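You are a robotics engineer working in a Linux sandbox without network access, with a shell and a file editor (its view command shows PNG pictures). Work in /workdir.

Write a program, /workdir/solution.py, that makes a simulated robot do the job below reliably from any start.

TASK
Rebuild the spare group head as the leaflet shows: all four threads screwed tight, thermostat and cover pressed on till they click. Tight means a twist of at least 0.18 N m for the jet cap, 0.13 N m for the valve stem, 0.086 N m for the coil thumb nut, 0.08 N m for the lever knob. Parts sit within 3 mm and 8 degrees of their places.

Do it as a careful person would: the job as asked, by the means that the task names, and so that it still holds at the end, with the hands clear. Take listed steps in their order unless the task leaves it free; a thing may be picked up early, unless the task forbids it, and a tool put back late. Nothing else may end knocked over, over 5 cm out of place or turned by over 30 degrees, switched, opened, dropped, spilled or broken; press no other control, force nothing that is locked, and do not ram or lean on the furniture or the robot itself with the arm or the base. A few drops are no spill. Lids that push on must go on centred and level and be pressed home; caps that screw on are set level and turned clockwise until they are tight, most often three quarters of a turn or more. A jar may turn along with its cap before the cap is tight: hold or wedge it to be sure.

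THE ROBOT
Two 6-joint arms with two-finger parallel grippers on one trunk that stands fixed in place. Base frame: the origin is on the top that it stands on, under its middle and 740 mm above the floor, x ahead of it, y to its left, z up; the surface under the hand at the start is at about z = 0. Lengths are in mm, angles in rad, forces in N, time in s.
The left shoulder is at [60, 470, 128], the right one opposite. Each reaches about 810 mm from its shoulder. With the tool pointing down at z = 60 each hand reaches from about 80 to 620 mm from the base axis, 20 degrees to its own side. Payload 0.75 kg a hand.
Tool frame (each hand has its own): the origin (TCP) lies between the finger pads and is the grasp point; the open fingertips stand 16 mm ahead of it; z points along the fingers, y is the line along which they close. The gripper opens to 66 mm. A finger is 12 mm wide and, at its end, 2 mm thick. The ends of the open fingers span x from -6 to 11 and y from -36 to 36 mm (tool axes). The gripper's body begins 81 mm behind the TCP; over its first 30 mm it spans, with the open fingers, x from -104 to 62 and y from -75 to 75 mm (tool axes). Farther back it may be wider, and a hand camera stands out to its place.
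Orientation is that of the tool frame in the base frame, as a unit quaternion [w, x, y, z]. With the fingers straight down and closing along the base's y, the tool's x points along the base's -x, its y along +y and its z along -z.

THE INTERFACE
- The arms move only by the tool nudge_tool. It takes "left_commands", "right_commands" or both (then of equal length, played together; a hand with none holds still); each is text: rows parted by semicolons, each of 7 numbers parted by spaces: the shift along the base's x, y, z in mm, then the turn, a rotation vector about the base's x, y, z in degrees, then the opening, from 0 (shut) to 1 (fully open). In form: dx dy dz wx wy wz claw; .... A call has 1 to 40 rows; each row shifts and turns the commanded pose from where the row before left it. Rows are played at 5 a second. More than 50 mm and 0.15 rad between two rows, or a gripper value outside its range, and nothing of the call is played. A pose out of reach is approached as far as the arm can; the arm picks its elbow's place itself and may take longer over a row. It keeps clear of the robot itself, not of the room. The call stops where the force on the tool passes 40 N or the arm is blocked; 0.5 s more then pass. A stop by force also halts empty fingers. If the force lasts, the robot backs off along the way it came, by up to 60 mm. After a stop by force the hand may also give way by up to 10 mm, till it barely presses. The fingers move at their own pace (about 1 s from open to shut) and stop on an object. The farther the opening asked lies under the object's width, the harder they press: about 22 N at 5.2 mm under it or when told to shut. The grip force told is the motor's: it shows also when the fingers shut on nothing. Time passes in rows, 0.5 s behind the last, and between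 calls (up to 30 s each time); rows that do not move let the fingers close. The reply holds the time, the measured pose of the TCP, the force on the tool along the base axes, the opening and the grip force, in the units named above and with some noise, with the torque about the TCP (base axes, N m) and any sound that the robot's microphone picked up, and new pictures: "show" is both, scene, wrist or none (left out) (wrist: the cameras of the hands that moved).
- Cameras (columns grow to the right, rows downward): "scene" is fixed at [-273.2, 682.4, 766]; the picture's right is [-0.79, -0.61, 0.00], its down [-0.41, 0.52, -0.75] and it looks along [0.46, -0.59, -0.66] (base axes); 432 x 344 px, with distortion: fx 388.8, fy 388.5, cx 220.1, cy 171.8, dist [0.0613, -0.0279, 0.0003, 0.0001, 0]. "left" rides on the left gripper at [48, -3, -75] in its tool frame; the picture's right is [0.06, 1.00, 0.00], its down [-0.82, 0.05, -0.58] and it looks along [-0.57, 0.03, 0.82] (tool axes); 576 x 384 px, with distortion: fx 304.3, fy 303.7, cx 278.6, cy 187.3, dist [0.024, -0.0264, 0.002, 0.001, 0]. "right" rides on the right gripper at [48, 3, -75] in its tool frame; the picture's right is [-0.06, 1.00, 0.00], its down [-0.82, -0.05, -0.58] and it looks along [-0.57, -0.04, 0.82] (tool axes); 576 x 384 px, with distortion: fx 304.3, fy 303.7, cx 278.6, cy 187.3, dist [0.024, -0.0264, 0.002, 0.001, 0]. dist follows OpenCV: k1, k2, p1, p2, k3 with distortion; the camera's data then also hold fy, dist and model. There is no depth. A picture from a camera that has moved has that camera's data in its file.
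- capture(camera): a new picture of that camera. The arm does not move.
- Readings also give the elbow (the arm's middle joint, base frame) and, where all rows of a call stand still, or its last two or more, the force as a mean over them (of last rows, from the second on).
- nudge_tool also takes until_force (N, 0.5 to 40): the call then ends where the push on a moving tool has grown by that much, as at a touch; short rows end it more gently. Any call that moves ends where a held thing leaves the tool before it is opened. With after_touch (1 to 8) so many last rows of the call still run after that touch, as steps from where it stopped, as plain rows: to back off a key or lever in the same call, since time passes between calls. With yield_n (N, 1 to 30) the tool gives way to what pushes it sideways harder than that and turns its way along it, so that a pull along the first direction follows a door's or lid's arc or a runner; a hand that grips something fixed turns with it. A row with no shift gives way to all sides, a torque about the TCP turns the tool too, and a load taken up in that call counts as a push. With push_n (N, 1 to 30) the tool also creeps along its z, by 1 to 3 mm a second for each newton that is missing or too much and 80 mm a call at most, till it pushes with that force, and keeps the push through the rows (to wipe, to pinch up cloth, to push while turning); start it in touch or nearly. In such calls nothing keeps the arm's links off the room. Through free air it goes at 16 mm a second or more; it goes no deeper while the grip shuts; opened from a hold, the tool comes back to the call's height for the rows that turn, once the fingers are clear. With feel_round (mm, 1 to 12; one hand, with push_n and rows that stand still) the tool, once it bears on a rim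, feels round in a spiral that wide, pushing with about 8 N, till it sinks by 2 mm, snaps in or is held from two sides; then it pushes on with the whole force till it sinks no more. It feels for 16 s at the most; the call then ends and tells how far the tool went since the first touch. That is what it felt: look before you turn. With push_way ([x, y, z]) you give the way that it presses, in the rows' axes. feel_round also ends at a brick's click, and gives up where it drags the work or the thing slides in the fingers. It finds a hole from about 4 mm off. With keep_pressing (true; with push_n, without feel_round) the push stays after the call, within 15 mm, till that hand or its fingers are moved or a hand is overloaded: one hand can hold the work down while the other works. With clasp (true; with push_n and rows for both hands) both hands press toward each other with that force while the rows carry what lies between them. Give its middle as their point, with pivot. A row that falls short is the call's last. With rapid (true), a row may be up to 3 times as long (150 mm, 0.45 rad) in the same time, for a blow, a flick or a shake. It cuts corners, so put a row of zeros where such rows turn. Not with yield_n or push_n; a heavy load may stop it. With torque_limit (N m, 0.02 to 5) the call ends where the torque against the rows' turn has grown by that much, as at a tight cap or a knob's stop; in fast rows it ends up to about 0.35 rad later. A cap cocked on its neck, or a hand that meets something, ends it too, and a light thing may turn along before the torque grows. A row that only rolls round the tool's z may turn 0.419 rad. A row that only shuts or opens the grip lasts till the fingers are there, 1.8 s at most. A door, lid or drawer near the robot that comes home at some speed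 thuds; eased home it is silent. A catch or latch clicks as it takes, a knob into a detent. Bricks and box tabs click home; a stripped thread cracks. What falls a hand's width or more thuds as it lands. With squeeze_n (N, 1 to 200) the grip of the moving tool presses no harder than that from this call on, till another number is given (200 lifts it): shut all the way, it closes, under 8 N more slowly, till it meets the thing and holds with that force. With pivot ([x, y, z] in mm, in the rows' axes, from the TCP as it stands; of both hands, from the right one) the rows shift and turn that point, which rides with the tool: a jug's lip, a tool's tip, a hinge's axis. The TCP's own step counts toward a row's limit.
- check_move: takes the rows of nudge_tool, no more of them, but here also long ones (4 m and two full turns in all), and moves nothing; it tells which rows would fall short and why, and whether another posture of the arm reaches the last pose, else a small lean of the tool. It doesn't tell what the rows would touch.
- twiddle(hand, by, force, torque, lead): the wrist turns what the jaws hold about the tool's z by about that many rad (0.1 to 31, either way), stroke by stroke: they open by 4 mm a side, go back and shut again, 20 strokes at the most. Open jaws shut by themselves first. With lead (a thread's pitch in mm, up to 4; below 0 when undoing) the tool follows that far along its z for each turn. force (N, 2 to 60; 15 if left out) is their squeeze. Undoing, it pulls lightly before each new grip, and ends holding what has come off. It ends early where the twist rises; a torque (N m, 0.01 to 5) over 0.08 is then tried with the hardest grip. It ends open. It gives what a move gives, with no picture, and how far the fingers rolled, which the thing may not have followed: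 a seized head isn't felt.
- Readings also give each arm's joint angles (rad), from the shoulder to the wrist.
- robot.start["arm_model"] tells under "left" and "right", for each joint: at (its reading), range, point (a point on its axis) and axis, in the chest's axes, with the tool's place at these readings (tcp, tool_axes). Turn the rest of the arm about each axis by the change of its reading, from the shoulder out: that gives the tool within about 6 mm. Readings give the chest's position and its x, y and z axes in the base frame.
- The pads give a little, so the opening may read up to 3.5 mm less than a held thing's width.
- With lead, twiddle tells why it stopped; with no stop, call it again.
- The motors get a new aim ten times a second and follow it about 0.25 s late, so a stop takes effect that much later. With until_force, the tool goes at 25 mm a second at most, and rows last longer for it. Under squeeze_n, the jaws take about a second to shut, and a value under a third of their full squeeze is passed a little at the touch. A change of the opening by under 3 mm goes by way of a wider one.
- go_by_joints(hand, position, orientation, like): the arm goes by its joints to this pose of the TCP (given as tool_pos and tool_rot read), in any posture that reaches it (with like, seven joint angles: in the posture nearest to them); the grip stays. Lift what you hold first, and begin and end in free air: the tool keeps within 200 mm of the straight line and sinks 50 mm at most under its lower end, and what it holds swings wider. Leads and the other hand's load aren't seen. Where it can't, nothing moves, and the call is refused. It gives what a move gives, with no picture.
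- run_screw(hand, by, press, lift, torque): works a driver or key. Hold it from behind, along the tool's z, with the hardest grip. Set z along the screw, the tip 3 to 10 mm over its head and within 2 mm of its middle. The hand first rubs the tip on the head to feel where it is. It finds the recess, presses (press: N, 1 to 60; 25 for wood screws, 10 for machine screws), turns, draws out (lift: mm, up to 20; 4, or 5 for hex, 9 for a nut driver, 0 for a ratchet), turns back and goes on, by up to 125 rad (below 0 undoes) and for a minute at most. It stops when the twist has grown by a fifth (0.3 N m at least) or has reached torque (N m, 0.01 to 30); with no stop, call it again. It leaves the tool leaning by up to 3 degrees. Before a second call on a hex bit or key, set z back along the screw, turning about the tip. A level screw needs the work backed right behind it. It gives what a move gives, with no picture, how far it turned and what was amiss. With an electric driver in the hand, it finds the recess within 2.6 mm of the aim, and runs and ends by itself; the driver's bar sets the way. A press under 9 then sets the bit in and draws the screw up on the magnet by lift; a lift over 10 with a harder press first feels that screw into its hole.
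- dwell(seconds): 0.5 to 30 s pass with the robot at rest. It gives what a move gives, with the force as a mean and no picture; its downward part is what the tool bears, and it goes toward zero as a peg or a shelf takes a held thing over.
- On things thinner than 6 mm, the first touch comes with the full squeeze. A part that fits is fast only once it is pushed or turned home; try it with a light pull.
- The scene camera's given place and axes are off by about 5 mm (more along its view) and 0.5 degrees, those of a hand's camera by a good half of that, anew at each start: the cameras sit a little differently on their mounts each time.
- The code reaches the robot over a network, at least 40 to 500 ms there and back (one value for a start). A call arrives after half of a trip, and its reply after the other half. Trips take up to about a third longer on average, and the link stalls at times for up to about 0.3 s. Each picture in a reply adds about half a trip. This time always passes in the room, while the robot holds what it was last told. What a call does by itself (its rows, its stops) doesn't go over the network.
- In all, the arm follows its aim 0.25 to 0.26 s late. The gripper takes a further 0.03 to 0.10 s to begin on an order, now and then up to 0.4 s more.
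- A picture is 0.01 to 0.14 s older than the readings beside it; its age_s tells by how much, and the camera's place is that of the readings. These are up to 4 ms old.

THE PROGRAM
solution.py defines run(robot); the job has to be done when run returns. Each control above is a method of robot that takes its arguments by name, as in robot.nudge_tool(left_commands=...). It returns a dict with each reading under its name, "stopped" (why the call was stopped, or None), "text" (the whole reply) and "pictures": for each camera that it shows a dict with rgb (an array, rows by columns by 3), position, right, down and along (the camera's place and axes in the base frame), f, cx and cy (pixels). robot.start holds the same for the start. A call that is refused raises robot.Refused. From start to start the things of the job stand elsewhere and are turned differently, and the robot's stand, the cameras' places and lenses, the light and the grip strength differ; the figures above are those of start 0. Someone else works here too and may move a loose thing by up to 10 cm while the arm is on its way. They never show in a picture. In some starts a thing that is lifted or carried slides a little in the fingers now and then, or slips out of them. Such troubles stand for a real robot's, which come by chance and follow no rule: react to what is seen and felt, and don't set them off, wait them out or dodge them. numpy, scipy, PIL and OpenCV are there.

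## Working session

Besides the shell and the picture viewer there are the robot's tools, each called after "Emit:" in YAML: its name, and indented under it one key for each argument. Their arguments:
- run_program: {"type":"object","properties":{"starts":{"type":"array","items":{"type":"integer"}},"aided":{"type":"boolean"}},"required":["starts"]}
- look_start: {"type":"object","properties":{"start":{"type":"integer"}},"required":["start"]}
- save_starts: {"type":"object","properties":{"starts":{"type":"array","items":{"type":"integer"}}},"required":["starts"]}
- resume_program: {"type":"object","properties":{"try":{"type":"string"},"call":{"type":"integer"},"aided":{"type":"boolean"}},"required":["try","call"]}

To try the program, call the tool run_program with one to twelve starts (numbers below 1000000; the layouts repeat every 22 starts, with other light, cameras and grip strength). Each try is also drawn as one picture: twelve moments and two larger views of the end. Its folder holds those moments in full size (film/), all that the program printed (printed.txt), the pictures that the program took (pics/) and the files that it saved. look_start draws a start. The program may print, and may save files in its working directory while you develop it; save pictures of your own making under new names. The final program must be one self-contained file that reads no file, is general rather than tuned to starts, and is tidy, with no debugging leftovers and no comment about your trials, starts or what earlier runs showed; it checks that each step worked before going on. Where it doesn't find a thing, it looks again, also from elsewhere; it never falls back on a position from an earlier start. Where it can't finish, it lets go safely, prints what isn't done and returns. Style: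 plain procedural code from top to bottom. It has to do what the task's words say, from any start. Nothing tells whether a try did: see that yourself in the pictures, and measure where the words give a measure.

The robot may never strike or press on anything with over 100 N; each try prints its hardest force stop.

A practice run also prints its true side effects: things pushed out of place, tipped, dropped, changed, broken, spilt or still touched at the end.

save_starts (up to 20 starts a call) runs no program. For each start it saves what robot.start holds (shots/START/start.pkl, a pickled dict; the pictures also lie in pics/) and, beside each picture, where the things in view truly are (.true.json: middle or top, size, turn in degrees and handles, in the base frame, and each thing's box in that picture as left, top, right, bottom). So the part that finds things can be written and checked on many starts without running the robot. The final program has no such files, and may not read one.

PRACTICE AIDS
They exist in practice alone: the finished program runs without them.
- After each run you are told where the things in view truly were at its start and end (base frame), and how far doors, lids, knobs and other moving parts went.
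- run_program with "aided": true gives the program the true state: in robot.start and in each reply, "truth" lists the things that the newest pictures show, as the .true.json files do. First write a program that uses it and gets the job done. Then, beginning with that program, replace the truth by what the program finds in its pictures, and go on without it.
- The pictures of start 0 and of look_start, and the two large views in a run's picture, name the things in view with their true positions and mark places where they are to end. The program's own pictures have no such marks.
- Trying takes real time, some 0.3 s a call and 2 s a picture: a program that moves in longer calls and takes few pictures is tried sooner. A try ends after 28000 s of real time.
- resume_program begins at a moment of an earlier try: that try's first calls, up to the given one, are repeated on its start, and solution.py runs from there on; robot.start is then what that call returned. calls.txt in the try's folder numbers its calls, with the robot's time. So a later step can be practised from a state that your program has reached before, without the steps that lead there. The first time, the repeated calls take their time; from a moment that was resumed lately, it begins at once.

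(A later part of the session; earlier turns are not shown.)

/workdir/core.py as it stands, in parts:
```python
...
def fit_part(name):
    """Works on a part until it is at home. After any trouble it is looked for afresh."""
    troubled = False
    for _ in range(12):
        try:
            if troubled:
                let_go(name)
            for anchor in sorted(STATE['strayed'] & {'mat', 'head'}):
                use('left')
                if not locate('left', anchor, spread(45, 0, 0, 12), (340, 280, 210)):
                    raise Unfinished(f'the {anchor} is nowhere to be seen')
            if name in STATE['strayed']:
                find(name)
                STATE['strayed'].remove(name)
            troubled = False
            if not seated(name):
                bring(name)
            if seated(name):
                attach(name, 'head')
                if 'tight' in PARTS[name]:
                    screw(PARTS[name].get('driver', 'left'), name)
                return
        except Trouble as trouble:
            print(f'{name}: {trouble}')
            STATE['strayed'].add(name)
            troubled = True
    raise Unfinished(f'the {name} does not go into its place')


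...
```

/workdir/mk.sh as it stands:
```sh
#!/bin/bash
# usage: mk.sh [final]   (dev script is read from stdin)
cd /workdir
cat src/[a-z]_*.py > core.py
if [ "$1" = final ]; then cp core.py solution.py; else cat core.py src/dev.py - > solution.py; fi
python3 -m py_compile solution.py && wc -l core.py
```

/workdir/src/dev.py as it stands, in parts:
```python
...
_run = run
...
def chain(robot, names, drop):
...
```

```bash
cd /workdir && cat src/f_find.py
```

```text
# ---------------------------------------------------------------- looking and finding

ABSENT, FAINT, CLEAR = -.15, .03, .1   # how well a part shows that is surely gone, may be there, is surely there
IN_FINGERS = np.array([.7, .1, 4, 1 * DEG, 7 * DEG, 1 * DEG])  # how a part may slide, in the tool's axes
NUDGED = spread(2.5, 1, 2, 3)
TABLE = list(itertools.product((40, 160, 280), range(-330, 451, 130), [0]))  # the middles of the patches searched


def family(anchor):
    """An anchor, what stands on it and what the hands hold."""
    return [name for name, body in BODIES.items()
            if body['shapes'] and (name == anchor or body['parent'] in (anchor, *HANDS))]


def anchor_of(name):
    return BODIES[name]['parent'] or name


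def middle_of(name):
    return place(where(name), (0, 0, TOP.get(name, 0) / 2))


def unsettle(name, deviations):
    """Admits that a thing may have moved: in the tool's axes if it is held, else in those of the base."""
    held = BODIES[name]['parent'] in HANDS
    axes = where(BODIES[name]['parent']) @ rise(TIP - 3) if held else pose(middle_of(name))
    loosen(name, deviations, inv(where(name)) @ axes)


def take_view(hand):
    if hand not in STATE['reply']['pictures']:
        follow(hand, [], show='wrist')
    return make_view(hand, STATE['reply']['pictures'][hand])


def look(hand, anchor, name, doubt):
    """Fits an anchor and its family to a new picture, and tells how well the named part shows.
    If it shows much better when it is allowed to have moved by the doubt, it has moved."""
    view, names, before = take_view(hand), family(anchor), snapshot()
    quality, amount = fit(view, names, [anchor] + [n for n in names if BODIES[n]['parent'] in HANDS])[anchor]
    if anchor not in PARTS and quality < CHANCE and amount > 100:
        restore(before)
        STATE['strayed'].add(anchor)
        raise Trouble(f'the {anchor} is not where it was')
    quality, before = showing(view, name)[0], snapshot()
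    unsettle(name, doubt)
    fit(view, [name], [name])
    other = showing(view, name)[0]
    if other > max(quality + .18, FAINT):
        return other
    restore(before)
    return quality


def outward(hand, point):
    """The bearing of a point from a shoulder."""
    return np.arctan2(*(point[:2] - SHOULDER[hand][:2])[::-1])


def lookouts(hand, target, distance, sides):
    """Takes the open hand, fingers down, to one side of a point after another, its camera aimed at that point."""
    for bearing in outward(hand, target) + np.array(sides) * DEG:
        tool = spin(bearing) @ DOWN
        camera = tool @ BODIES[hand + ' camera']['pose']
        sight = camera[:3, :3] @ (0, -.2, .98)
        tool[:3, 3] = target - distance * sight - camera[:3, 3]
        while crowding(rise(-12) @ tool, FULL_OPENING, obstacles()):
            tool[:3, 3] -= 15 * sight
        if strain(hand, tool) < 15 and reachable(hand, [rise(30) @ tool, tool]):
            travel(hand, tool @ FINGERTIPS, opening=FULL_OPENING, show='wrist')
            yield


def locate(hand, name, deviations, distances):
    """Finds a big thing whose place is only roughly known. It has to show well from each of these distances."""
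    unsettle(name, deviations)
    for distance in distances:
        for _ in lookouts(hand, place(where(name), (0, 0, 30)), distance, (-45, 45, 0, 110, -110)):
            before, names = snapshot(), family(name)
            if fit(take_view(hand), names, [name])[name][0] > .42:
                break
            restore(before)
        else:
            return False
    STATE['strayed'].discard(name)
    return True


def resting(name, slant, bearing, turn):
    """The pose in which a part touches a level surface, its middle over the origin and its top toward a bearing."""
    frame = spin(bearing) @ pose(turn=(0, slant, 0)) @ spin(turn) @ rise(-TOP[name] / 2)
    return rise(-place(frame, CORNERS[name])[:, 2].min()) @ frame


def resting_poses(name, slants, step):
    """Resting poses at these slants, with the top pointing all round, a step apart (in degrees)."""
    spec, period = PARTS[name], PARTS[name].get('flats', (0, 1))[1]
    return [resting(name, slant * DEG, heading(where('mat')) + bearing, turn * DEG)
            for slant in slants if slant <= 90 or not spec.get('alike')
            for bearing in np.linspace(0, 2 * np.pi, int(360 * np.sin(slant * DEG) / step) + 1, endpoint=False)
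            for turn in np.arange(-period / 2, period / 2, 22.5 if period > 60 else 30)]


def explain(view):
    """Adds to a view which of its pixels and edges the known things do not account for."""
    names = [name for name, body in BODIES.items() if body['shapes']]
    seen, free = visible_edges(view, names, 2), np.ones(view['rgb'].shape[:2], np.uint8)
    spots = np.rint(seen['spots']).astype(np.int32)
    free[spots[:, 1], spots[:, 0]] = 0
    for index in np.unique(seen['shape']):
        if np.ptp(seen['points'][seen['shape'] == index], axis=0).max() < 60:
            cv2.fillConvexPoly(free, cv2.convexHull(spots[seen['shape'] == index]), 0)
    free = cv2.erode(free, np.ones((4, 4), np.uint8))
    edge_maps(view, 0)
    edges = [cv2.GaussianBlur(layer * free, (0, 0), 1.5) for layer in view['maps'][0]]
    return dict(view, free=free, unexplained=np.pad(edges, ((0, 0), (1, 1), (1, 1))),
                angles=ARMS[view['hand']]['angles'], eye=where(view['camera']))


def standing_out(view, name):
    """How much more than by chance the colours within a part's outline differ from all that lies round it."""
    spots = pixels(view, place(inv(where(view['camera'])) @ where(name), CORNERS[name]))
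    mask = cv2.fillConvexPoly(0 * view['free'], cv2.convexHull(np.rint(spots).astype(np.int32)), 1)
    near, far = (cv2.dilate(mask, np.ones((size, size), np.uint8)) for size in (7, 17))
    inside, around = (np.flatnonzero(area)[::area.sum() // 200 + 1] for area in (mask > 0, far > near))
    if min(len(inside), len(around)) < 20:
        return 0.
    colours = view['image'].reshape(-1, 3)
    gap = np.quantile(cdist(colours[inside], colours[around], 'sqeuclidean'), .04, axis=1)
    return np.mean(view['free'].flat[inside] * (gap / (gap + 36) - .45))


def match(view, name, frame, shifts):
    """How well a part's outline lies on unexplained edges when it is moved from a pose by each of these shifts."""
    shapes, eye = PARTS[name]['shapes'], place(inv(frame), view['eye'][:3, 3])
    rows = np.vstack([outline(shape, eye, 1.5 + CORNERS[name].max() / 20) for shape in shapes])
    for shape in shapes:
        rows = rows[~hides(shape, eye, rows[:, :3])]
    rows, to_camera = rows[::len(rows) // 90 + 1], inv(view['eye'])
    spots, ahead = (pixels(view, place(to_camera @ frame, rows[:, :3] + step * rows[:, 3:6])) for step in (0, .1))
    angle = np.arctan2((ahead - spots)[:, 0], (spots - ahead)[:, 1])
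    middles = pixels(view, place(to_camera, place(frame, rows[:, :3].mean(0)) + np.r_[np.zeros((1, 3)), shifts]))
    moves, (_, height, width) = np.rint(middles[1:] - middles[0]).astype(np.int32), view['unexplained'].shape
    u, v = ((np.rint(spots[:, k] + 1).astype(np.int32) + moves[:, k, None]).clip(0, size - 1)
            for k, size in enumerate((width, height)))
    layer = np.rint(angle * DIRECTIONS / np.pi).astype(np.int32) % DIRECTIONS
    shares = by_direction(np.c_[np.cos(angle), np.sin(angle)]) * rows[:, 6:]
    return (view['unexplained'].take((layer * height + v) * width + u) @ (shares / shares.sum(0))).min(1)


def candidates(name, views, tiles, cells, poses):
    """Of these poses, set at each cell of each tile, the few at which the views together most suggest a part."""
    found, best = [], []
    for tile in tiles:
        spots = cells + (*tile[:2], 0)
        spots[:, 2] += floor_under(spots)
        middle = spots.mean(0)
        for rest in poses:
            score = sum(match(view, name, pose(middle) @ rest, spots - middle) for view in views)
            found.append((score.max(), pose(spots[score.argmax()]) @ rest))
    for _, frame in sorted(found, key=lambda item: -item[0])[:100]:
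        ends = place(frame, [(0, 0, TOP[name] / 2 + side) for side in (-15, 15)])
        if all(norm(ends - other, axis=1).max() > 7 for other, _ in best):
            best.append((ends, frame))
    return [frame for _, frame in best[:6]]


def refine(name, views, frame, deviations):
    """Fits a part to several views, beginning at this pose. Tells how well it shows in all of them."""
    BODIES[name]['shapes'] = PARTS[name]['shapes']
    put(name, None, frame, np.full(6, 1e-4))
    unsettle(name, deviations)
    now = {hand: arm['angles'] for hand, arm in ARMS.items()}
    for searches, view in itertools.product(([name], []), views):
        ARMS[view['hand']]['angles'] = view['angles']
        fit(view, [name], searches)
    before, found = snapshot(), []
    for view in views:
        ARMS[view['hand']]['angles'] = view['angles']
        unsettle(name, spread(.7, .7, .3, .3))  # the views do not agree exactly
        fit(view, [name])
        found.append((*showing(view, name), standing_out(view, name)))
        restore(before)
    for hand, angles in now.items():
        ARMS[hand]['angles'] = angles
    quality, amount, contrast = np.transpose(found)
    ends = place(where(name), [(0, 0, 0), (0, 0, TOP[name])])
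    sunk = max(0, (floor_under(ends) - ends[:, 2]).max() - 2.5)
    return (quality + .3 * contrast) @ amount / (amount.sum() + 50) - .05 * sunk


def choose(name, views, frames, centre, reach):
    """Puts a part where it shows best: at one of these poses, or at home or in its slot if that is within reach.
    Likely ways to rest are favoured. Tells how well it shows."""
    spec, guesses = PARTS[name], []
    for frame in frames:
        corners = place(frame, CORNERS[name])
        propped = corners[:, 2].min() > floor_under(corners).min() + 1
        standing = abs(frame[2, 2]) > .99 and TOP[name] > 10
        deviations = spread(2, 2 if propped else .3 + .04 * TOP[name], 2 if standing else 6, 10)
        suspect = frame[:3, 2] @ BODIES[name].get('suspect', (0, 0, 0)) > .7
        guesses.append((frame, deviations, 1 + .25 * (frame[2, 2] > .99) + .15 * (not propped) - .5 * suspect))
    usual = [(home(name, spec.get('start', spec['seat'])), spread(.7, 3, 1.5, 2), 1.5)]
    if spec['slot']:
        usual.append((where('mat') @ pose(spec['slot']), spread(1, 1, 1.5, 5), 1.4))
    before, results = snapshot(), []
    for frame, deviations, liking in guesses + [guess for guess in usual if norm(guess[0][:2, 3] - centre[:2]) < reach]:
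        quality = refine(name, views, frame, deviations)
        results.append((quality * liking, quality, snapshot()))
        restore(before)
    _, quality, best = max(results, key=lambda result: result[0])
    restore(best)
    return quality


def gather(name, centre, distance):
    """Pictures of a point from up to three sides, in which a missing part is to be looked for."""
    hand, views = 'left' if centre[1] > 0 else 'right', []
    use(hand)
    BODIES[name].update(shapes=[], parent=None)
    distance += 2 * CORNERS[name][:, 0].max()
    for _ in itertools.islice(lookouts(hand, centre, distance, (-110, 0, 110, 55, -55)), 3):
        view = take_view(hand)
        for anchor in ('mat', 'head'):
            before = snapshot()
            if fit(view, family(anchor), [anchor])[anchor][0] < CHANCE:
                restore(before)
        views.append(explain(view))
    return views


def grid(across, heights):
    return np.array(list(itertools.product(across, across, heights)), float)


def examine(name, spot):
    """Looks for a part round a spot, and then from near by at what seems to be it. Tells how well it shows."""
    centre = np.r_[spot[:2], floor_under(spot[None])]
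    far = gather(name, centre, 210)
    if not far:
        return ABSENT
    tiles = [centre + tile for tile in grid(range(-100, 101, 50), [0]) if norm(tile) < 130]
    frames = candidates(name, far, tiles, grid(np.arange(-25, 25, 2.5), (0, 7)), resting_poses(name, (0, 90, 180), 21))
    quality = choose(name, far, frames, centre, 200)
    if quality < FAINT:
        return quality
    first, centre = where(name), middle_of(name)
    near = gather(name, centre, 130)
    frames = candidates(name, near or far, [centre], grid(np.arange(-13.5, 14, 1.5), range(0, 22, 3)),
                        resting_poses(name, range(0, 181, 15), 17))
    turned = first @ pose((0, 0, TOP[name]), (np.pi, 0, 0))
    return choose(name, far + near, [first, *frames] + [turned] * ('alike' not in PARTS[name]), centre, 40)


def find(name):
    """Looks for a part: first where it was last, then ever farther off, and at last again where it showed best."""
    last, tried = middle_of(name), []
    for spot in np.array([last, *sorted(TABLE, key=lambda spot: norm(spot - last))], float):
        tried.append((examine(name, spot), middle_of(name)))
        if tried[-1][0] > CLEAR:
            return
    if examine(name, max(tried, key=lambda entry: entry[0])[1]) < FAINT:
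        BODIES[name]['shapes'] = []
        raise Unfinished(f'the {name} is nowhere to be seen')
```

```bash
cd /workdir && tail -25 runs/023_start44/solution.py; cat dv.py; cat fake.py | head -40
```

```text
        DEV['drop'].remove(n); cut = int(DEV['rng'].integers(3, min(len(path) - 3, 20)))
        arm = ARMS[hand]; real = globals()['as_commands']
        def fake(h, rows):
            text = real(h, rows)[h + '_commands'].split(';')
            return {h + '_commands': ';'.join(r if i < len(text) - 4 else r.rsplit(' ', 1)[0] + ' %.3f' % min(1, (BODIES[n]['span'] + 8) / 66) for i, r in enumerate(text))}
        globals()['as_commands'] = fake
        try: _follow(hand, path[:cut + 3], take_up=.015, rest=1)
        finally: globals()['as_commands'] = real
        _follow(hand, [], rest=4); _follow(hand, [], rest=5, opening=0)
        log('DROP', n, 'row', cut, 'of', len(path), 'from', where(n)[:3, 3])
        raise Trouble('dropped on purpose')
    return _follow(hand, path, **k)
def chain(robot, names, drop):
    k = int(os.getcwd().split('start')[-1]); DEV.update(drop=set(drop), rng=np.random.default_rng(k))
    begin(robot); survey()
    for name in names:
        DEV['part'] = name
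        try: fit_part(name); log('## DONE', name, 't%.0f' % STATE['reply']['clock'])
        except Unfinished:
            let_go(name)
    stand_by(STATE['working'])
def script(robot):
    k=int(os.getcwd().split('start')[-1])
    names=[('jet seal','jet','strainer'),('valve seal','plunger','spring'),('first heater','thermostat','probe'),('valve stem','coil','washer'),('jacket','lever knob','cover'),('jet cap','valve stem','thumb nut')][k%6]
    chain(robot,names,names)
import re,sys,numpy as np
for run in sys.argv[1:]:
    print('---',run); out=[]; miss=0
    for l in open('runs/%s/log.txt'%run):
        m=re.match(r'  SR (\w)\w+ ([a-z ]+) \[(.*?)\] (\w+) -> (\S+) at \[(.*?)\] tilt (\d+) axis \[(.*?)\] t(\d+) cpu \d+ (.*)',l)
        if m:
            h,n,c,k,q,p,t,ax,T,tr=m.groups(); p=np.array(p.split(),float); tr=eval(tr); q=float(q)
            if q<=.03 and k=='far': miss+=1; continue
            b=min(tr,key=lambda x:np.linalg.norm(x[1]-p)) if tr else None
            out.append('%s%s %s %.2f %s/%s%s'%('(%d miss) '%miss if miss else '',h,k,q,p.round().astype(int).tolist(),t,' T%s/%s'%([int(x) for x in b[1]],b[2]) if b and (k=='near' or 0) else '')); miss=0
        elif l.startswith('DROP'): out.append('DROP '+l.split('row')[1].split('from')[0].strip())
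        elif l.startswith('  grasp'): out.append('g'+re.sub(r'turn |lean |checks |swing ','',l[7:].strip()))
        elif l.startswith('== set_down'): out.append('SETDOWN')
        elif l.startswith('   !') and ('force on' in l): out.append('FORCE '+re.search(r'at (\d+) N',l).group(1))
        elif l.startswith('##') and 'on purpose' not in l or 'Error' in l:
            out.append(l[3:].strip().replace('Trouble: ',''))
            if 'DONE' in l or 'Unfinished' in l: print(' ',' | '.join(out).replace(', ',',')); out=[]; miss=0
    if out: print(' ',' | '.join(out))
# crude offline robot, only to catch exceptions
import pickle,numpy as np,os,sys
os.makedirs('/tmp/fk',exist_ok=True); src=open('/workdir/solution.py').read(); st=pickle.load(open('/workdir/shots/0/start.pkl','rb')); os.chdir('/tmp/fk'); os.system('rm -f *')
G={}; exec(src,G)
class R:
    Refused=KeyError
    start=st
    def __init__(s): s.r=dict(st); s.q={h:G['joint_angles'](st,h) for h in('left','right')}; s.a=dict(s.q)
    def nudge_tool(s,show=None,**k):
        s.r=dict(s.r)
        for h in s.q:
            if h+'_commands' in k:
                for row in k[h+'_commands'].split(';'):
                    v=np.array(row.split(),float); assert np.linalg.norm(v[:3])<=50 and np.linalg.norm(v[3:6])<24
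                    T=G['kinematics'](h,s.q[h])[0]; g=G['pose'](turn=np.radians(v[3:6]))@T; g[:3,3]=T[:3,3]+v[:3]
                    for _ in range(4): T,c=G['kinematics'](h,s.q[h]); s.q[h]=s.q[h]+np.linalg.solve(G['rates_at'](c,T),G['difference'](g,T))
                    re=np.linalg.norm(T[:2,3]-G['SHOULDER'][h][:2]); m=s.q[h]+np.array([0,.07*re-22,5,0,1,0])/1000+np.random.randn(6)*.0007; w=np.array([3.3,5+.03*re,5.5,3.5,4,1.5])/1000; s.a[h]=np.clip(s.a[h],m-w,m+w)
                    s.r['clock']+=.2; s.r[h+'_grip_width']=v[6]*66 or G['PARTS'][G['DEV']['part']]['width']
                T=G['kinematics'](h,s.a[h])[0]; s.r[h+'_tool_pos']=T[:3,3]; s.r[h+'_tool_rot']=np.roll(G['Rotation'].from_matrix(T[:3,:3]).as_quat(),1); s.r[h+'_joint angles']=np.insert(s.a[h],2,0)
        s.r['heard']='snap'; s.r['stopped']='torque' if 'torque_limit' in k else None; s.r['left_torque']=s.r['right_torque']=[0,0,.4]
        return s.r
    def capture(s,**k): return s.r
    twiddle=dwell=go_by_joints=capture
    def check_move(s,**k): return dict(text='')
G["look"]=lambda *a,**k: 1.
G["locate"]=lambda *a,**k: True
G["run"](R())
```

```bash
cd /workdir && cat src/c_filter.py src/d_vision.py
```

```text
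# ---------------------------------------------------------------- the filter

WOBBLE = np.array([.3, .3, .3, .12 * DEG, .12 * DEG, .12 * DEG])  # what fixed joint offsets leave unexplained


def spread(across, up, tilt, turn):
    """Standard deviations of a pose, the angles given in degrees."""
    return np.array([across, across, up, tilt * DEG, tilt * DEG, turn * DEG])


def add_unknowns(deviations):
    count = len(STATE['cov'])
    STATE['cov'] = np.pad(STATE['cov'], (0, 6))
    STATE['cov'][count:, count:] = np.diag(np.square(deviations))
    return slice(count, count + 6)


def add_body(name, shapes, parent, frame, deviations):
    BODIES[name] = dict(shapes=shapes, parent=parent, pose=frame, at=add_unknowns(deviations))


def where(name):
    """A body's pose in the base frame."""
    if name is None:
        return np.eye(4)
    if name in HANDS:
        return kinematics(name, ARMS[name]['angles'] + ARMS[name]['offsets'])[0] @ BODIES[name]['pose']
    return where(BODIES[name]['parent']) @ BODIES[name]['pose']


def dependence(name):
    """How the filter's unknowns move a body in the base frame."""
    if name is None:
        return np.zeros((6, len(STATE['cov'])))
    result = dependence(BODIES[name]['parent'])
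    result[:, BODIES[name]['at']] += adjoint(where(name))
    if name in HANDS:
        result[:, ARMS[name]['at']] += kinematics(name, ARMS[name]['angles'] + ARMS[name]['offsets'])[1]
    return result


def relative(name, other):
    """How the filter's unknowns move a body against another, in the first one's axes."""
    return adjoint(inv(where(name))) @ (dependence(name) - dependence(other))


def correct(change):
    for body in BODIES.values():
        body['pose'] = body['pose'] @ pose(*change[body['at']].reshape(2, 3))
    for arm in ARMS.values():
        arm['offsets'] = arm['offsets'] + change[arm['at']]


def attach(name, parent):
    """Lets a body ride with another parent from now on."""
    mapping = np.eye(len(STATE['cov']))
    mapping[BODIES[name]['at']] = relative(name, parent)
    STATE['cov'] = mapping @ STATE['cov'] @ mapping.T
    BODIES[name].update(pose=inv(where(parent)) @ where(name), parent=parent)


def put(name, parent, frame, deviations):
    """Starts a body's estimate afresh."""
    at = BODIES[name]['at']
    STATE['cov'][at, :] = STATE['cov'][:, at] = 0
    STATE['cov'][at, at] = np.diag(np.square(deviations))
    BODIES[name].update(pose=frame, parent=parent)


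def loosen(name, deviations, about=np.eye(4)):
    """Admits that a body may have moved; the deviations hold in a frame given in the body's own."""
    at, root = BODIES[name]['at'], adjoint(about) * deviations
    STATE['cov'][at, at] += root @ root.T


def measure(rows, errors, deviations):
    cov = STATE['cov']
    gain = cov @ rows.T @ inv(rows @ cov @ rows.T + np.diag(np.square(deviations)))
    STATE['cov'] = cov - gain @ rows @ cov
    correct(gain @ errors)


def snapshot():
    return (STATE['cov'].copy(), {name: copy.copy(body) for name, body in BODIES.items()},
            {hand: arm['offsets'] for hand, arm in ARMS.items()})


def restore(saved):
    STATE['cov'] = saved[0].copy()
    for name, body in saved[1].items():
        BODIES[name].update(body)
    for hand, offsets in saved[2].items():
        ARMS[hand]['offsets'] = offsets


def take_readings(reply):
    STATE['reply'] = reply
    for hand, arm in ARMS.items():
        angles = joint_angles(reply, hand)
        kept = np.exp(-abs(angles - arm['angles']).sum() / .6)
        at = BODIES[hand]['at']
        STATE['cov'][at, :] *= kept
        STATE['cov'][:, at] *= kept
        loosen(hand, WOBBLE * np.sqrt(1 - kept ** 2))
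        BODIES[hand]['pose'] = between(np.eye(4), BODIES[hand]['pose'], kept)
        arm.update(angles=angles, opening=reply[hand + '_grip_width'])


def begin(robot):
    STATE.update(robot=robot, reply=robot.start, heard=[], clicked=set(), strayed=set(),
                 cov=np.zeros((0, 0)), random=np.random.default_rng(0))
    BODIES.clear()
    for hand, side in zip(HANDS, (1, -1)):
        angles = joint_angles(robot.start, hand)
        ARMS[hand] = dict(angles=angles, command=angles, adrift=False, sag=np.zeros(6), offsets=np.zeros(6), claw=1.,
                          at=add_unknowns(np.full(6, 2 * DEG)), opening=robot.start[hand + '_grip_width'])
        add_body(hand, [], None, np.eye(4), WOBBLE)
        right, along = np.array([.0598 * side, .99821, 0]), np.array([-.5736, .03436 * side, .81841])
        mount = pose((47.6, -2.8 * side, -75.6))
        mount[:3, :3] = np.c_[right, np.cross(along, right), along]
        add_body(hand + ' camera', [], hand, mount, spread(2, 3.5, .25, .25))


# ---------------------------------------------------------------- seeing

DIRECTIONS = 8      # edge directions told apart in a search
CHANCE = .3         # an edge found this well speaks neither for nor against a thing
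OPPONENT = np.array([(.33, .5, .3), (.4, -.5, .3), (.27, 0, -.6)], np.float32)  # brightness and two colour contrasts


def make_view(hand, picture):
    image = cv2.GaussianBlur(picture['rgb'].astype(np.float32) @ OPPONENT, (0, 0), .6)
    hands = {side: finger_solids(ARMS[side]['opening']) + [GRIPPER] * (side != hand) for side in HANDS}
    return dict(picture, hand=hand, camera=hand + ' camera', hands=hands, image=image, maps={},
                slopes=(cv2.Scharr(image, -1, 1, 0) / 32, cv2.Scharr(image, -1, 0, 1) / 32))


def pixels(view, points):
    """Where points in the camera's frame show in the picture."""
    depth = points[..., 2].clip(1)
    x, y = points[..., 0] / depth, points[..., 1] / depth
    k1, k2, p1, p2 = (float(k) for k in view['dist'][:4])
    square = np.minimum(x * x + y * y, 2)
    scale = 1 + square * (k1 + k2 * square)
    return np.stack([view['f'] * (x * scale + 2 * p1 * x * y + p2 * (square + 2 * x * x)) + view['cx'],
                     view['fy'] * (y * scale + 2 * p2 * x * y + p1 * (square + 2 * y * y)) + view['cy']], -1)


def in_picture(view, spots, margin):
    return ((spots > margin) & (spots < np.array(view['rgb'].shape[1::-1]) - 1 - margin)).all(-1)


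def visible_edges(view, names, spacing=3.):
    """The outline points of these bodies that the camera should see, as arrays over the points."""
    camera = where(view['camera'])
    eye, to_camera = camera[:3, 3], inv(camera)
    rows = [np.zeros((0, 9))]
    for index, name in enumerate(names):
        frame = where(name)
        step = spacing * max(90, norm(frame[:3, 3] - eye)) / view['f']
        for shape in BODIES[name]['shapes']:
            found = outline(shape, place(inv(frame), eye), step)
            rows.append(np.c_[place(frame, found[:, :3]), found[:, 3:6] @ frame[:3, :3].T, found[:, 6],
                              np.tile([index, len(rows)], (len(found), 1))])
    rows = np.vstack(rows)
    inside = place(to_camera, rows[:, :3])
    rows = rows[(inside[:, 2] > 30) & in_picture(view, pixels(view, inside), 4)]
    for name in [name for name, body in BODIES.items() if body['shapes'] or name in HANDS]:
        to_body = inv(where(name))
        for shape in BODIES[name]['shapes'] or view['hands'][name]:
            rows = rows[~hides(shape, place(to_body, eye), place(to_body, rows[:, :3]))]
    points = rows[:, :3]
    spots = pixels(view, place(to_camera, points))
    rates = np.stack([pixels(view, place(to_camera, points + step)) - spots for step in .01 * np.eye(3)], -1) / .01
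    along = np.einsum('nij,nj->ni', rates, rows[:, 3:6])
    normals = np.c_[-along[:, 1], along[:, 0]] / (norm(along, axis=1)[:, None] + 1e-9)
    return dict(points=points, spots=spots, normals=normals, rates=rates, weight=rows[:, 6],
                body=rows[:, 7].astype(int), shape=rows[:, 8].astype(int))


def edges_across(view, spots, normals, reach):
    """The edges of the picture along each normal: their distances, and their strengths from 0 to 1."""
    distance = np.arange(-reach - .5, reach + .6, .5)
    path = spots[:, None] + distance[:, None] * normals[:, None]
    nx, ny = normals[:, None, :1], normals[:, None, 1:]
    beside = np.concatenate([-ny, nx], -1)
    dx, dy = (sum(cv2.remap(slope, (path + k * beside).astype(np.float32), None, cv2.INTER_CUBIC,
                            borderMode=cv2.BORDER_REPLICATE) for k in (-1, 0, 1)) / 3 for slope in view['slopes'])
    across, along = norm(dx * nx + dy * ny, axis=2), norm(dy * nx - dx * ny, axis=2)
    before, here, after = across[:, :-2], across[:, 1:-1], across[:, 2:]
    peak = (here > before) & (here >= after)
    power = (here - 1.5 * along[:, 1:-1]).clip(0) ** 2
    return (distance[1:-1] + peak * .25 * (after - before) / np.maximum(2 * here - before - after, 1e-6),
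            peak * power / (power + 9))


def edge_maps(view, blur):
    """Per direction, how strongly each pixel lies on an edge of that direction rather than in clutter."""
    maps = view['maps']
    if not maps:
        dx, dy = view['slopes']
        xx, xy, yy = (np.einsum('ijk,ijk->ij', a, b) for a, b in ((dx, dx), (dx, dy), (dy, dy)))
        across = [np.sqrt(abs(float(np.cos(a)) ** 2 * xx + float(np.sin(2 * a)) * xy + float(np.sin(a)) ** 2 * yy))
                  for a in np.arange(DIRECTIONS) * np.pi / DIRECTIONS]
        power = (np.array(across) - 2 * np.roll(across, DIRECTIONS // 2, axis=0)).clip(0) ** 2
        strength = power / (power + 12)
        maps[0] = strength - strength.mean(0)
    if blur not in maps:
        maps[blur] = np.array([cv2.GaussianBlur(layer, (0, 0), blur) for layer in maps[0]]) * np.hypot(1, blur / 1.5)
    return maps[blur]


def search(view, name, members):
    """The correction under which a body's outline, and that of its members, best lies on edges of the picture.

    Poses are drawn from what the filter allows; the best are kept and varied on ever sharper edges."""
    random, rows, frame = STATE['random'], relative(name, view['camera']), where(name)
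    cov = rows @ STATE['cov'] @ rows.T + 1e-12 * np.eye(6)
    seen = visible_edges(view, members)
    if len(seen['weight']) < 8:
        return np.zeros(len(STATE['cov']))
    picks = random.permutation(len(seen['weight']))[:250]
    points, weight = place(inv(frame), seen['points'][picks]), seen['weight'][picks]
    rates = seen['rates'][picks] @ frame[:3, :3]
    rates = np.concatenate([rates, np.cross(points[:, None], rates)], -1).reshape(-1, 6)
    sight = rates.T @ rates / len(points)
    sizes = np.sqrt(np.linalg.eigvals(cov @ sight).real.clip(0))
    if sizes.max() < 2:
        return np.zeros(len(STATE['cov']))
    normals = seen['normals'][picks]
    direction = np.arctan2(normals[:, 1], normals[:, 0])
    to_camera = inv(where(view['camera'])) @ frame
    blurs = [blur for blur in (6, 6, 3, 3) if blur < sizes.max()] + [1.5, 1.5]
    count = int(np.clip(40 * np.prod(np.maximum(1, sizes / blurs[0])), 300, 8000))
    poses = 1.3 * random.standard_normal((count, 6)) @ np.linalg.cholesky(cov).T
    for blur in blurs:
        turns = to_camera[:3, :3] @ Rotation.from_rotvec(poses[:, 3:]).as_matrix()
        moved = (points @ turns.transpose(0, 2, 1) + place(to_camera, poses[:, :3])[:, None]).astype(np.float32)
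        spots = pixels(view, moved)
        inside = in_picture(view, spots, 0)
        spots = np.where(inside[..., None], spots + .5, 0).astype(int)
        turned = direction + (poses[:, 3:] @ to_camera[2, :3])[:, None]
        layer = np.rint(turned * DIRECTIONS / np.pi).astype(int) % DIRECTIONS
        score = (edge_maps(view, blur)[layer, spots[..., 1], spots[..., 0]] * inside) @ weight / weight.sum()
        best = poses[np.argsort(.003 * ((poses @ inv(cov)) * poses).sum(1) - score)[:40]]
        jitter = np.linalg.cholesky(inv(4 * inv(cov) + 6 * sight / blur ** 2))
        poses = np.r_[best, np.repeat(best, 10, axis=0) + random.standard_normal((400, 6)) @ jitter.T]
    return STATE['cov'] @ rows.T @ inv(cov) @ best[0]


def fit(view, names, searches=()):
    """Updates the filter with the outlines of these bodies.

    Returns for each how well its edges were found (0 to 1) and how many points of it were in view."""
    cov, total = STATE['cov'], np.zeros(len(STATE['cov']))
    for name in searches:
        change = search(view, name, [n for n in names if name in (n, BODIES[n]['parent'])])
        correct(change)
        total += change
    for widths in ((3, 2.5, 2, 1.5), (1.5, 1.2, 1, 1)):
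        seen = visible_edges(view, names)
        if not len(seen['weight']):
            return {name: (0., 0) for name in names}
        distance, strength = edges_across(view, seen['spots'], seen['normals'], int(2.5 * widths[0] + 1))
        push = np.einsum('ni,nij->nj', seen['normals'], seen['rates'])
        push = np.c_[push, np.cross(seen['points'], push)]
        rates, camera = np.zeros((len(push), len(cov))), dependence(view['camera'])
        for index in np.unique(seen['body']):
            own = seen['body'] == index
            rates[own] = push[own] @ (dependence(names[index]) - camera)
        shared = .015 * np.bincount(seen['shape'])[seen['shape']]   # the points of one shape err together
        change = np.zeros(len(cov))
        for width in widths:
            belief = strength * np.exp(-.5 * ((distance - (rates @ change)[:, None]) / width) ** 2)
            support = belief.sum(1)
            weight = seen['weight'] * support / (support + .25) / ((.5 * width) ** 2 + shared)
            shrink = np.eye(len(cov)) + cov @ (rates.T * weight) @ rates
            wanted = (belief * distance).sum(1) / (support + 1e-9)
            change = np.linalg.solve(shrink, cov @ (rates.T @ (weight * wanted)) - total)
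        correct(change)
        total += change
        if abs(rates @ change).max() < .3:
            break
    cov = np.linalg.solve(shrink, cov)
    STATE['cov'] = (cov + cov.T) / 2
    view['seen'] = dict(seen, found=belief.max(1), spots=seen['spots'] + seen['normals'] * (rates @ change)[:, None])
    amount = np.bincount(seen['body'], seen['weight'], len(names))
    found = np.bincount(seen['body'], seen['weight'] * belief.max(1), len(names))
    return {name: (found[i] / (amount[i] + 1e-9), amount[i]) for i, name in enumerate(names)}


def checked_edges(view, names):
    """The visible edges of these bodies, each point with its weight times how much better than chance it shows."""
    seen = visible_edges(view, names)
    seen['gain'] = seen['weight']
    if len(seen['weight']):
        distance, strength = edges_across(view, seen['spots'], seen['normals'], 3)
        seen['gain'] = seen['weight'] * ((strength * np.exp(-.5 * distance ** 2)).max(1) - CHANCE)
    return seen


def by_direction(normals):
    """Shares of each edge point in four directions, so that a lone straight edge cannot pass for an outline."""
    return (normals @ np.array([(1, .707, 0, -.707), (0, .707, 1, .707)])) ** 2


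def showing(view, name):
    """How well a part shows where it is believed to be, above chance, and how many points of it are in view.
    Edges that it shares with other things count for nothing; edges that it should hide count against it."""
    own, shapes, to_part = checked_edges(view, [name]), BODIES[name]['shapes'], inv(where(name))
    BODIES[name]['shapes'] = []
    rest = checked_edges(view, [other for other, body in BODIES.items() if body['shapes']])
    BODIES[name]['shapes'] = shapes
    apart = own['spots'][:, None] - rest['spots']
    shared = ((norm(apart, axis=2) < 2.5) & (abs((apart * rest['normals']).sum(2)) < 1.2)
              & (abs(own['normals'] @ rest['normals'].T) > .92))
    eye, points = place(to_part, where(view['camera'])[:3, 3]), place(to_part, rest['points'])
    hidden = np.any([hides(shape, eye, points) for shape in shapes], axis=0) & ~shared.any(0)
    shares, amount = by_direction(own['normals']), own['weight'].sum()
    weakest = min((own['gain'] * ~shared.any(1)) @ shares / (own['weight'] @ shares + 2))
    return weakest - max(0, rest['gain'] @ hidden) / (amount + 4), amount


def calibrate_mount(hand):
    """Finds how the camera sits on its hand from the outline of the open fingers."""
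    view = make_view(hand, STATE['reply']['pictures'][hand])
    BODIES[hand]['shapes'] = finger_edges(ARMS[hand]['opening'])
    quality = fit(view, [hand], [hand])[hand][0]
    BODIES[hand]['shapes'] = []
    return quality > .6
```

```bash
cd /workdir && ./mk.sh <<'E'
def script(robot): _run(robot)
E
OPENBLAS_NUM_THREADS=1 timeout 500 python3 fake.py 2>&1 | tail -5; tail -3 /tmp/fk/log.txt
```

```text
1678 core.py
Stopped: the jet cap binds on its thread. Not done: jet cap, plunger, spring, valve stem, first heater, second heater, thermostat, probe, coil, washer, thumb nut, jacket, lever knob, cover.
  107 l st t95 z153.3 err  1.51 -6.61 30.22 rot -2.9 -0.6  0.1 lead +0+0-+ w60.0 F[0.6, 0.1, 0.7]
  109 l TR t98 z190.0 err  3.03 -2.01 24.69 rot -2.0  0.4  0.0 lead +-+--+ w66.0 F[0.6, 0.1, 0.7]
END calls 109 clock 97.60000000000085 cpu 14.786933782
```

```bash
cd /workdir && ./mk.sh <<'E'
def script(robot):
    k=int(os.getcwd().split('start')[-1])
    names,drop=[(('jet','strainer','jet cap'),None),(('plunger','spring','valve stem'),None),(('first heater','thermostat','probe'),None),
      (('valve stem','coil','washer','lever knob'),None),(('jacket','lever knob','cover'),None),(('jet','strainer','plunger','spring','thermostat'),('strainer','spring','thermostat'))][k%6]
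    chain(robot,names,drop or names)
E
sed -i 's/for _ in range(12):/for _ in range(6):/; s/key=lambda spot: norm(spot - last))\], float)/key=lambda spot: norm(spot - last))[:6]], float)/; s/integers(3, min(len(path) - 3, 20))/integers(min(6, len(path) - 4), min(len(path) - 3, 20))/' solution.py; diff <(cat core.py src/dev.py) solution.py
```

```text
1678 core.py
1255c1255
<     for spot in np.array([last, *sorted(TABLE, key=lambda spot: norm(spot - last))], float):
---
>     for spot in np.array([last, *sorted(TABLE, key=lambda spot: norm(spot - last))[:6]], float):
1635c1635
<     for _ in range(12):
---
>     for _ in range(6):
1786c1786
<         DEV['drop'].remove(n); cut = int(DEV['rng'].integers(3, min(len(path) - 3, 20)))
---
>         DEV['drop'].remove(n); cut = int(DEV['rng'].integers(min(6, len(path) - 4), min(len(path) - 3, 20)))
1806a1807,1811
> def script(robot):
>     k=int(os.getcwd().split('start')[-1])
>     names,drop=[(('jet','strainer','jet cap'),None),(('plunger','spring','valve stem'),None),(('first heater','thermostat','probe'),None),
>       (('valve stem','coil','washer','lever knob'),None),(('jacket','lever knob','cover'),None),(('jet','strainer','plunger','spring','thermostat'),('strainer','spring','thermostat'))][k%6]
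>     chain(robot,names,drop or names)
```

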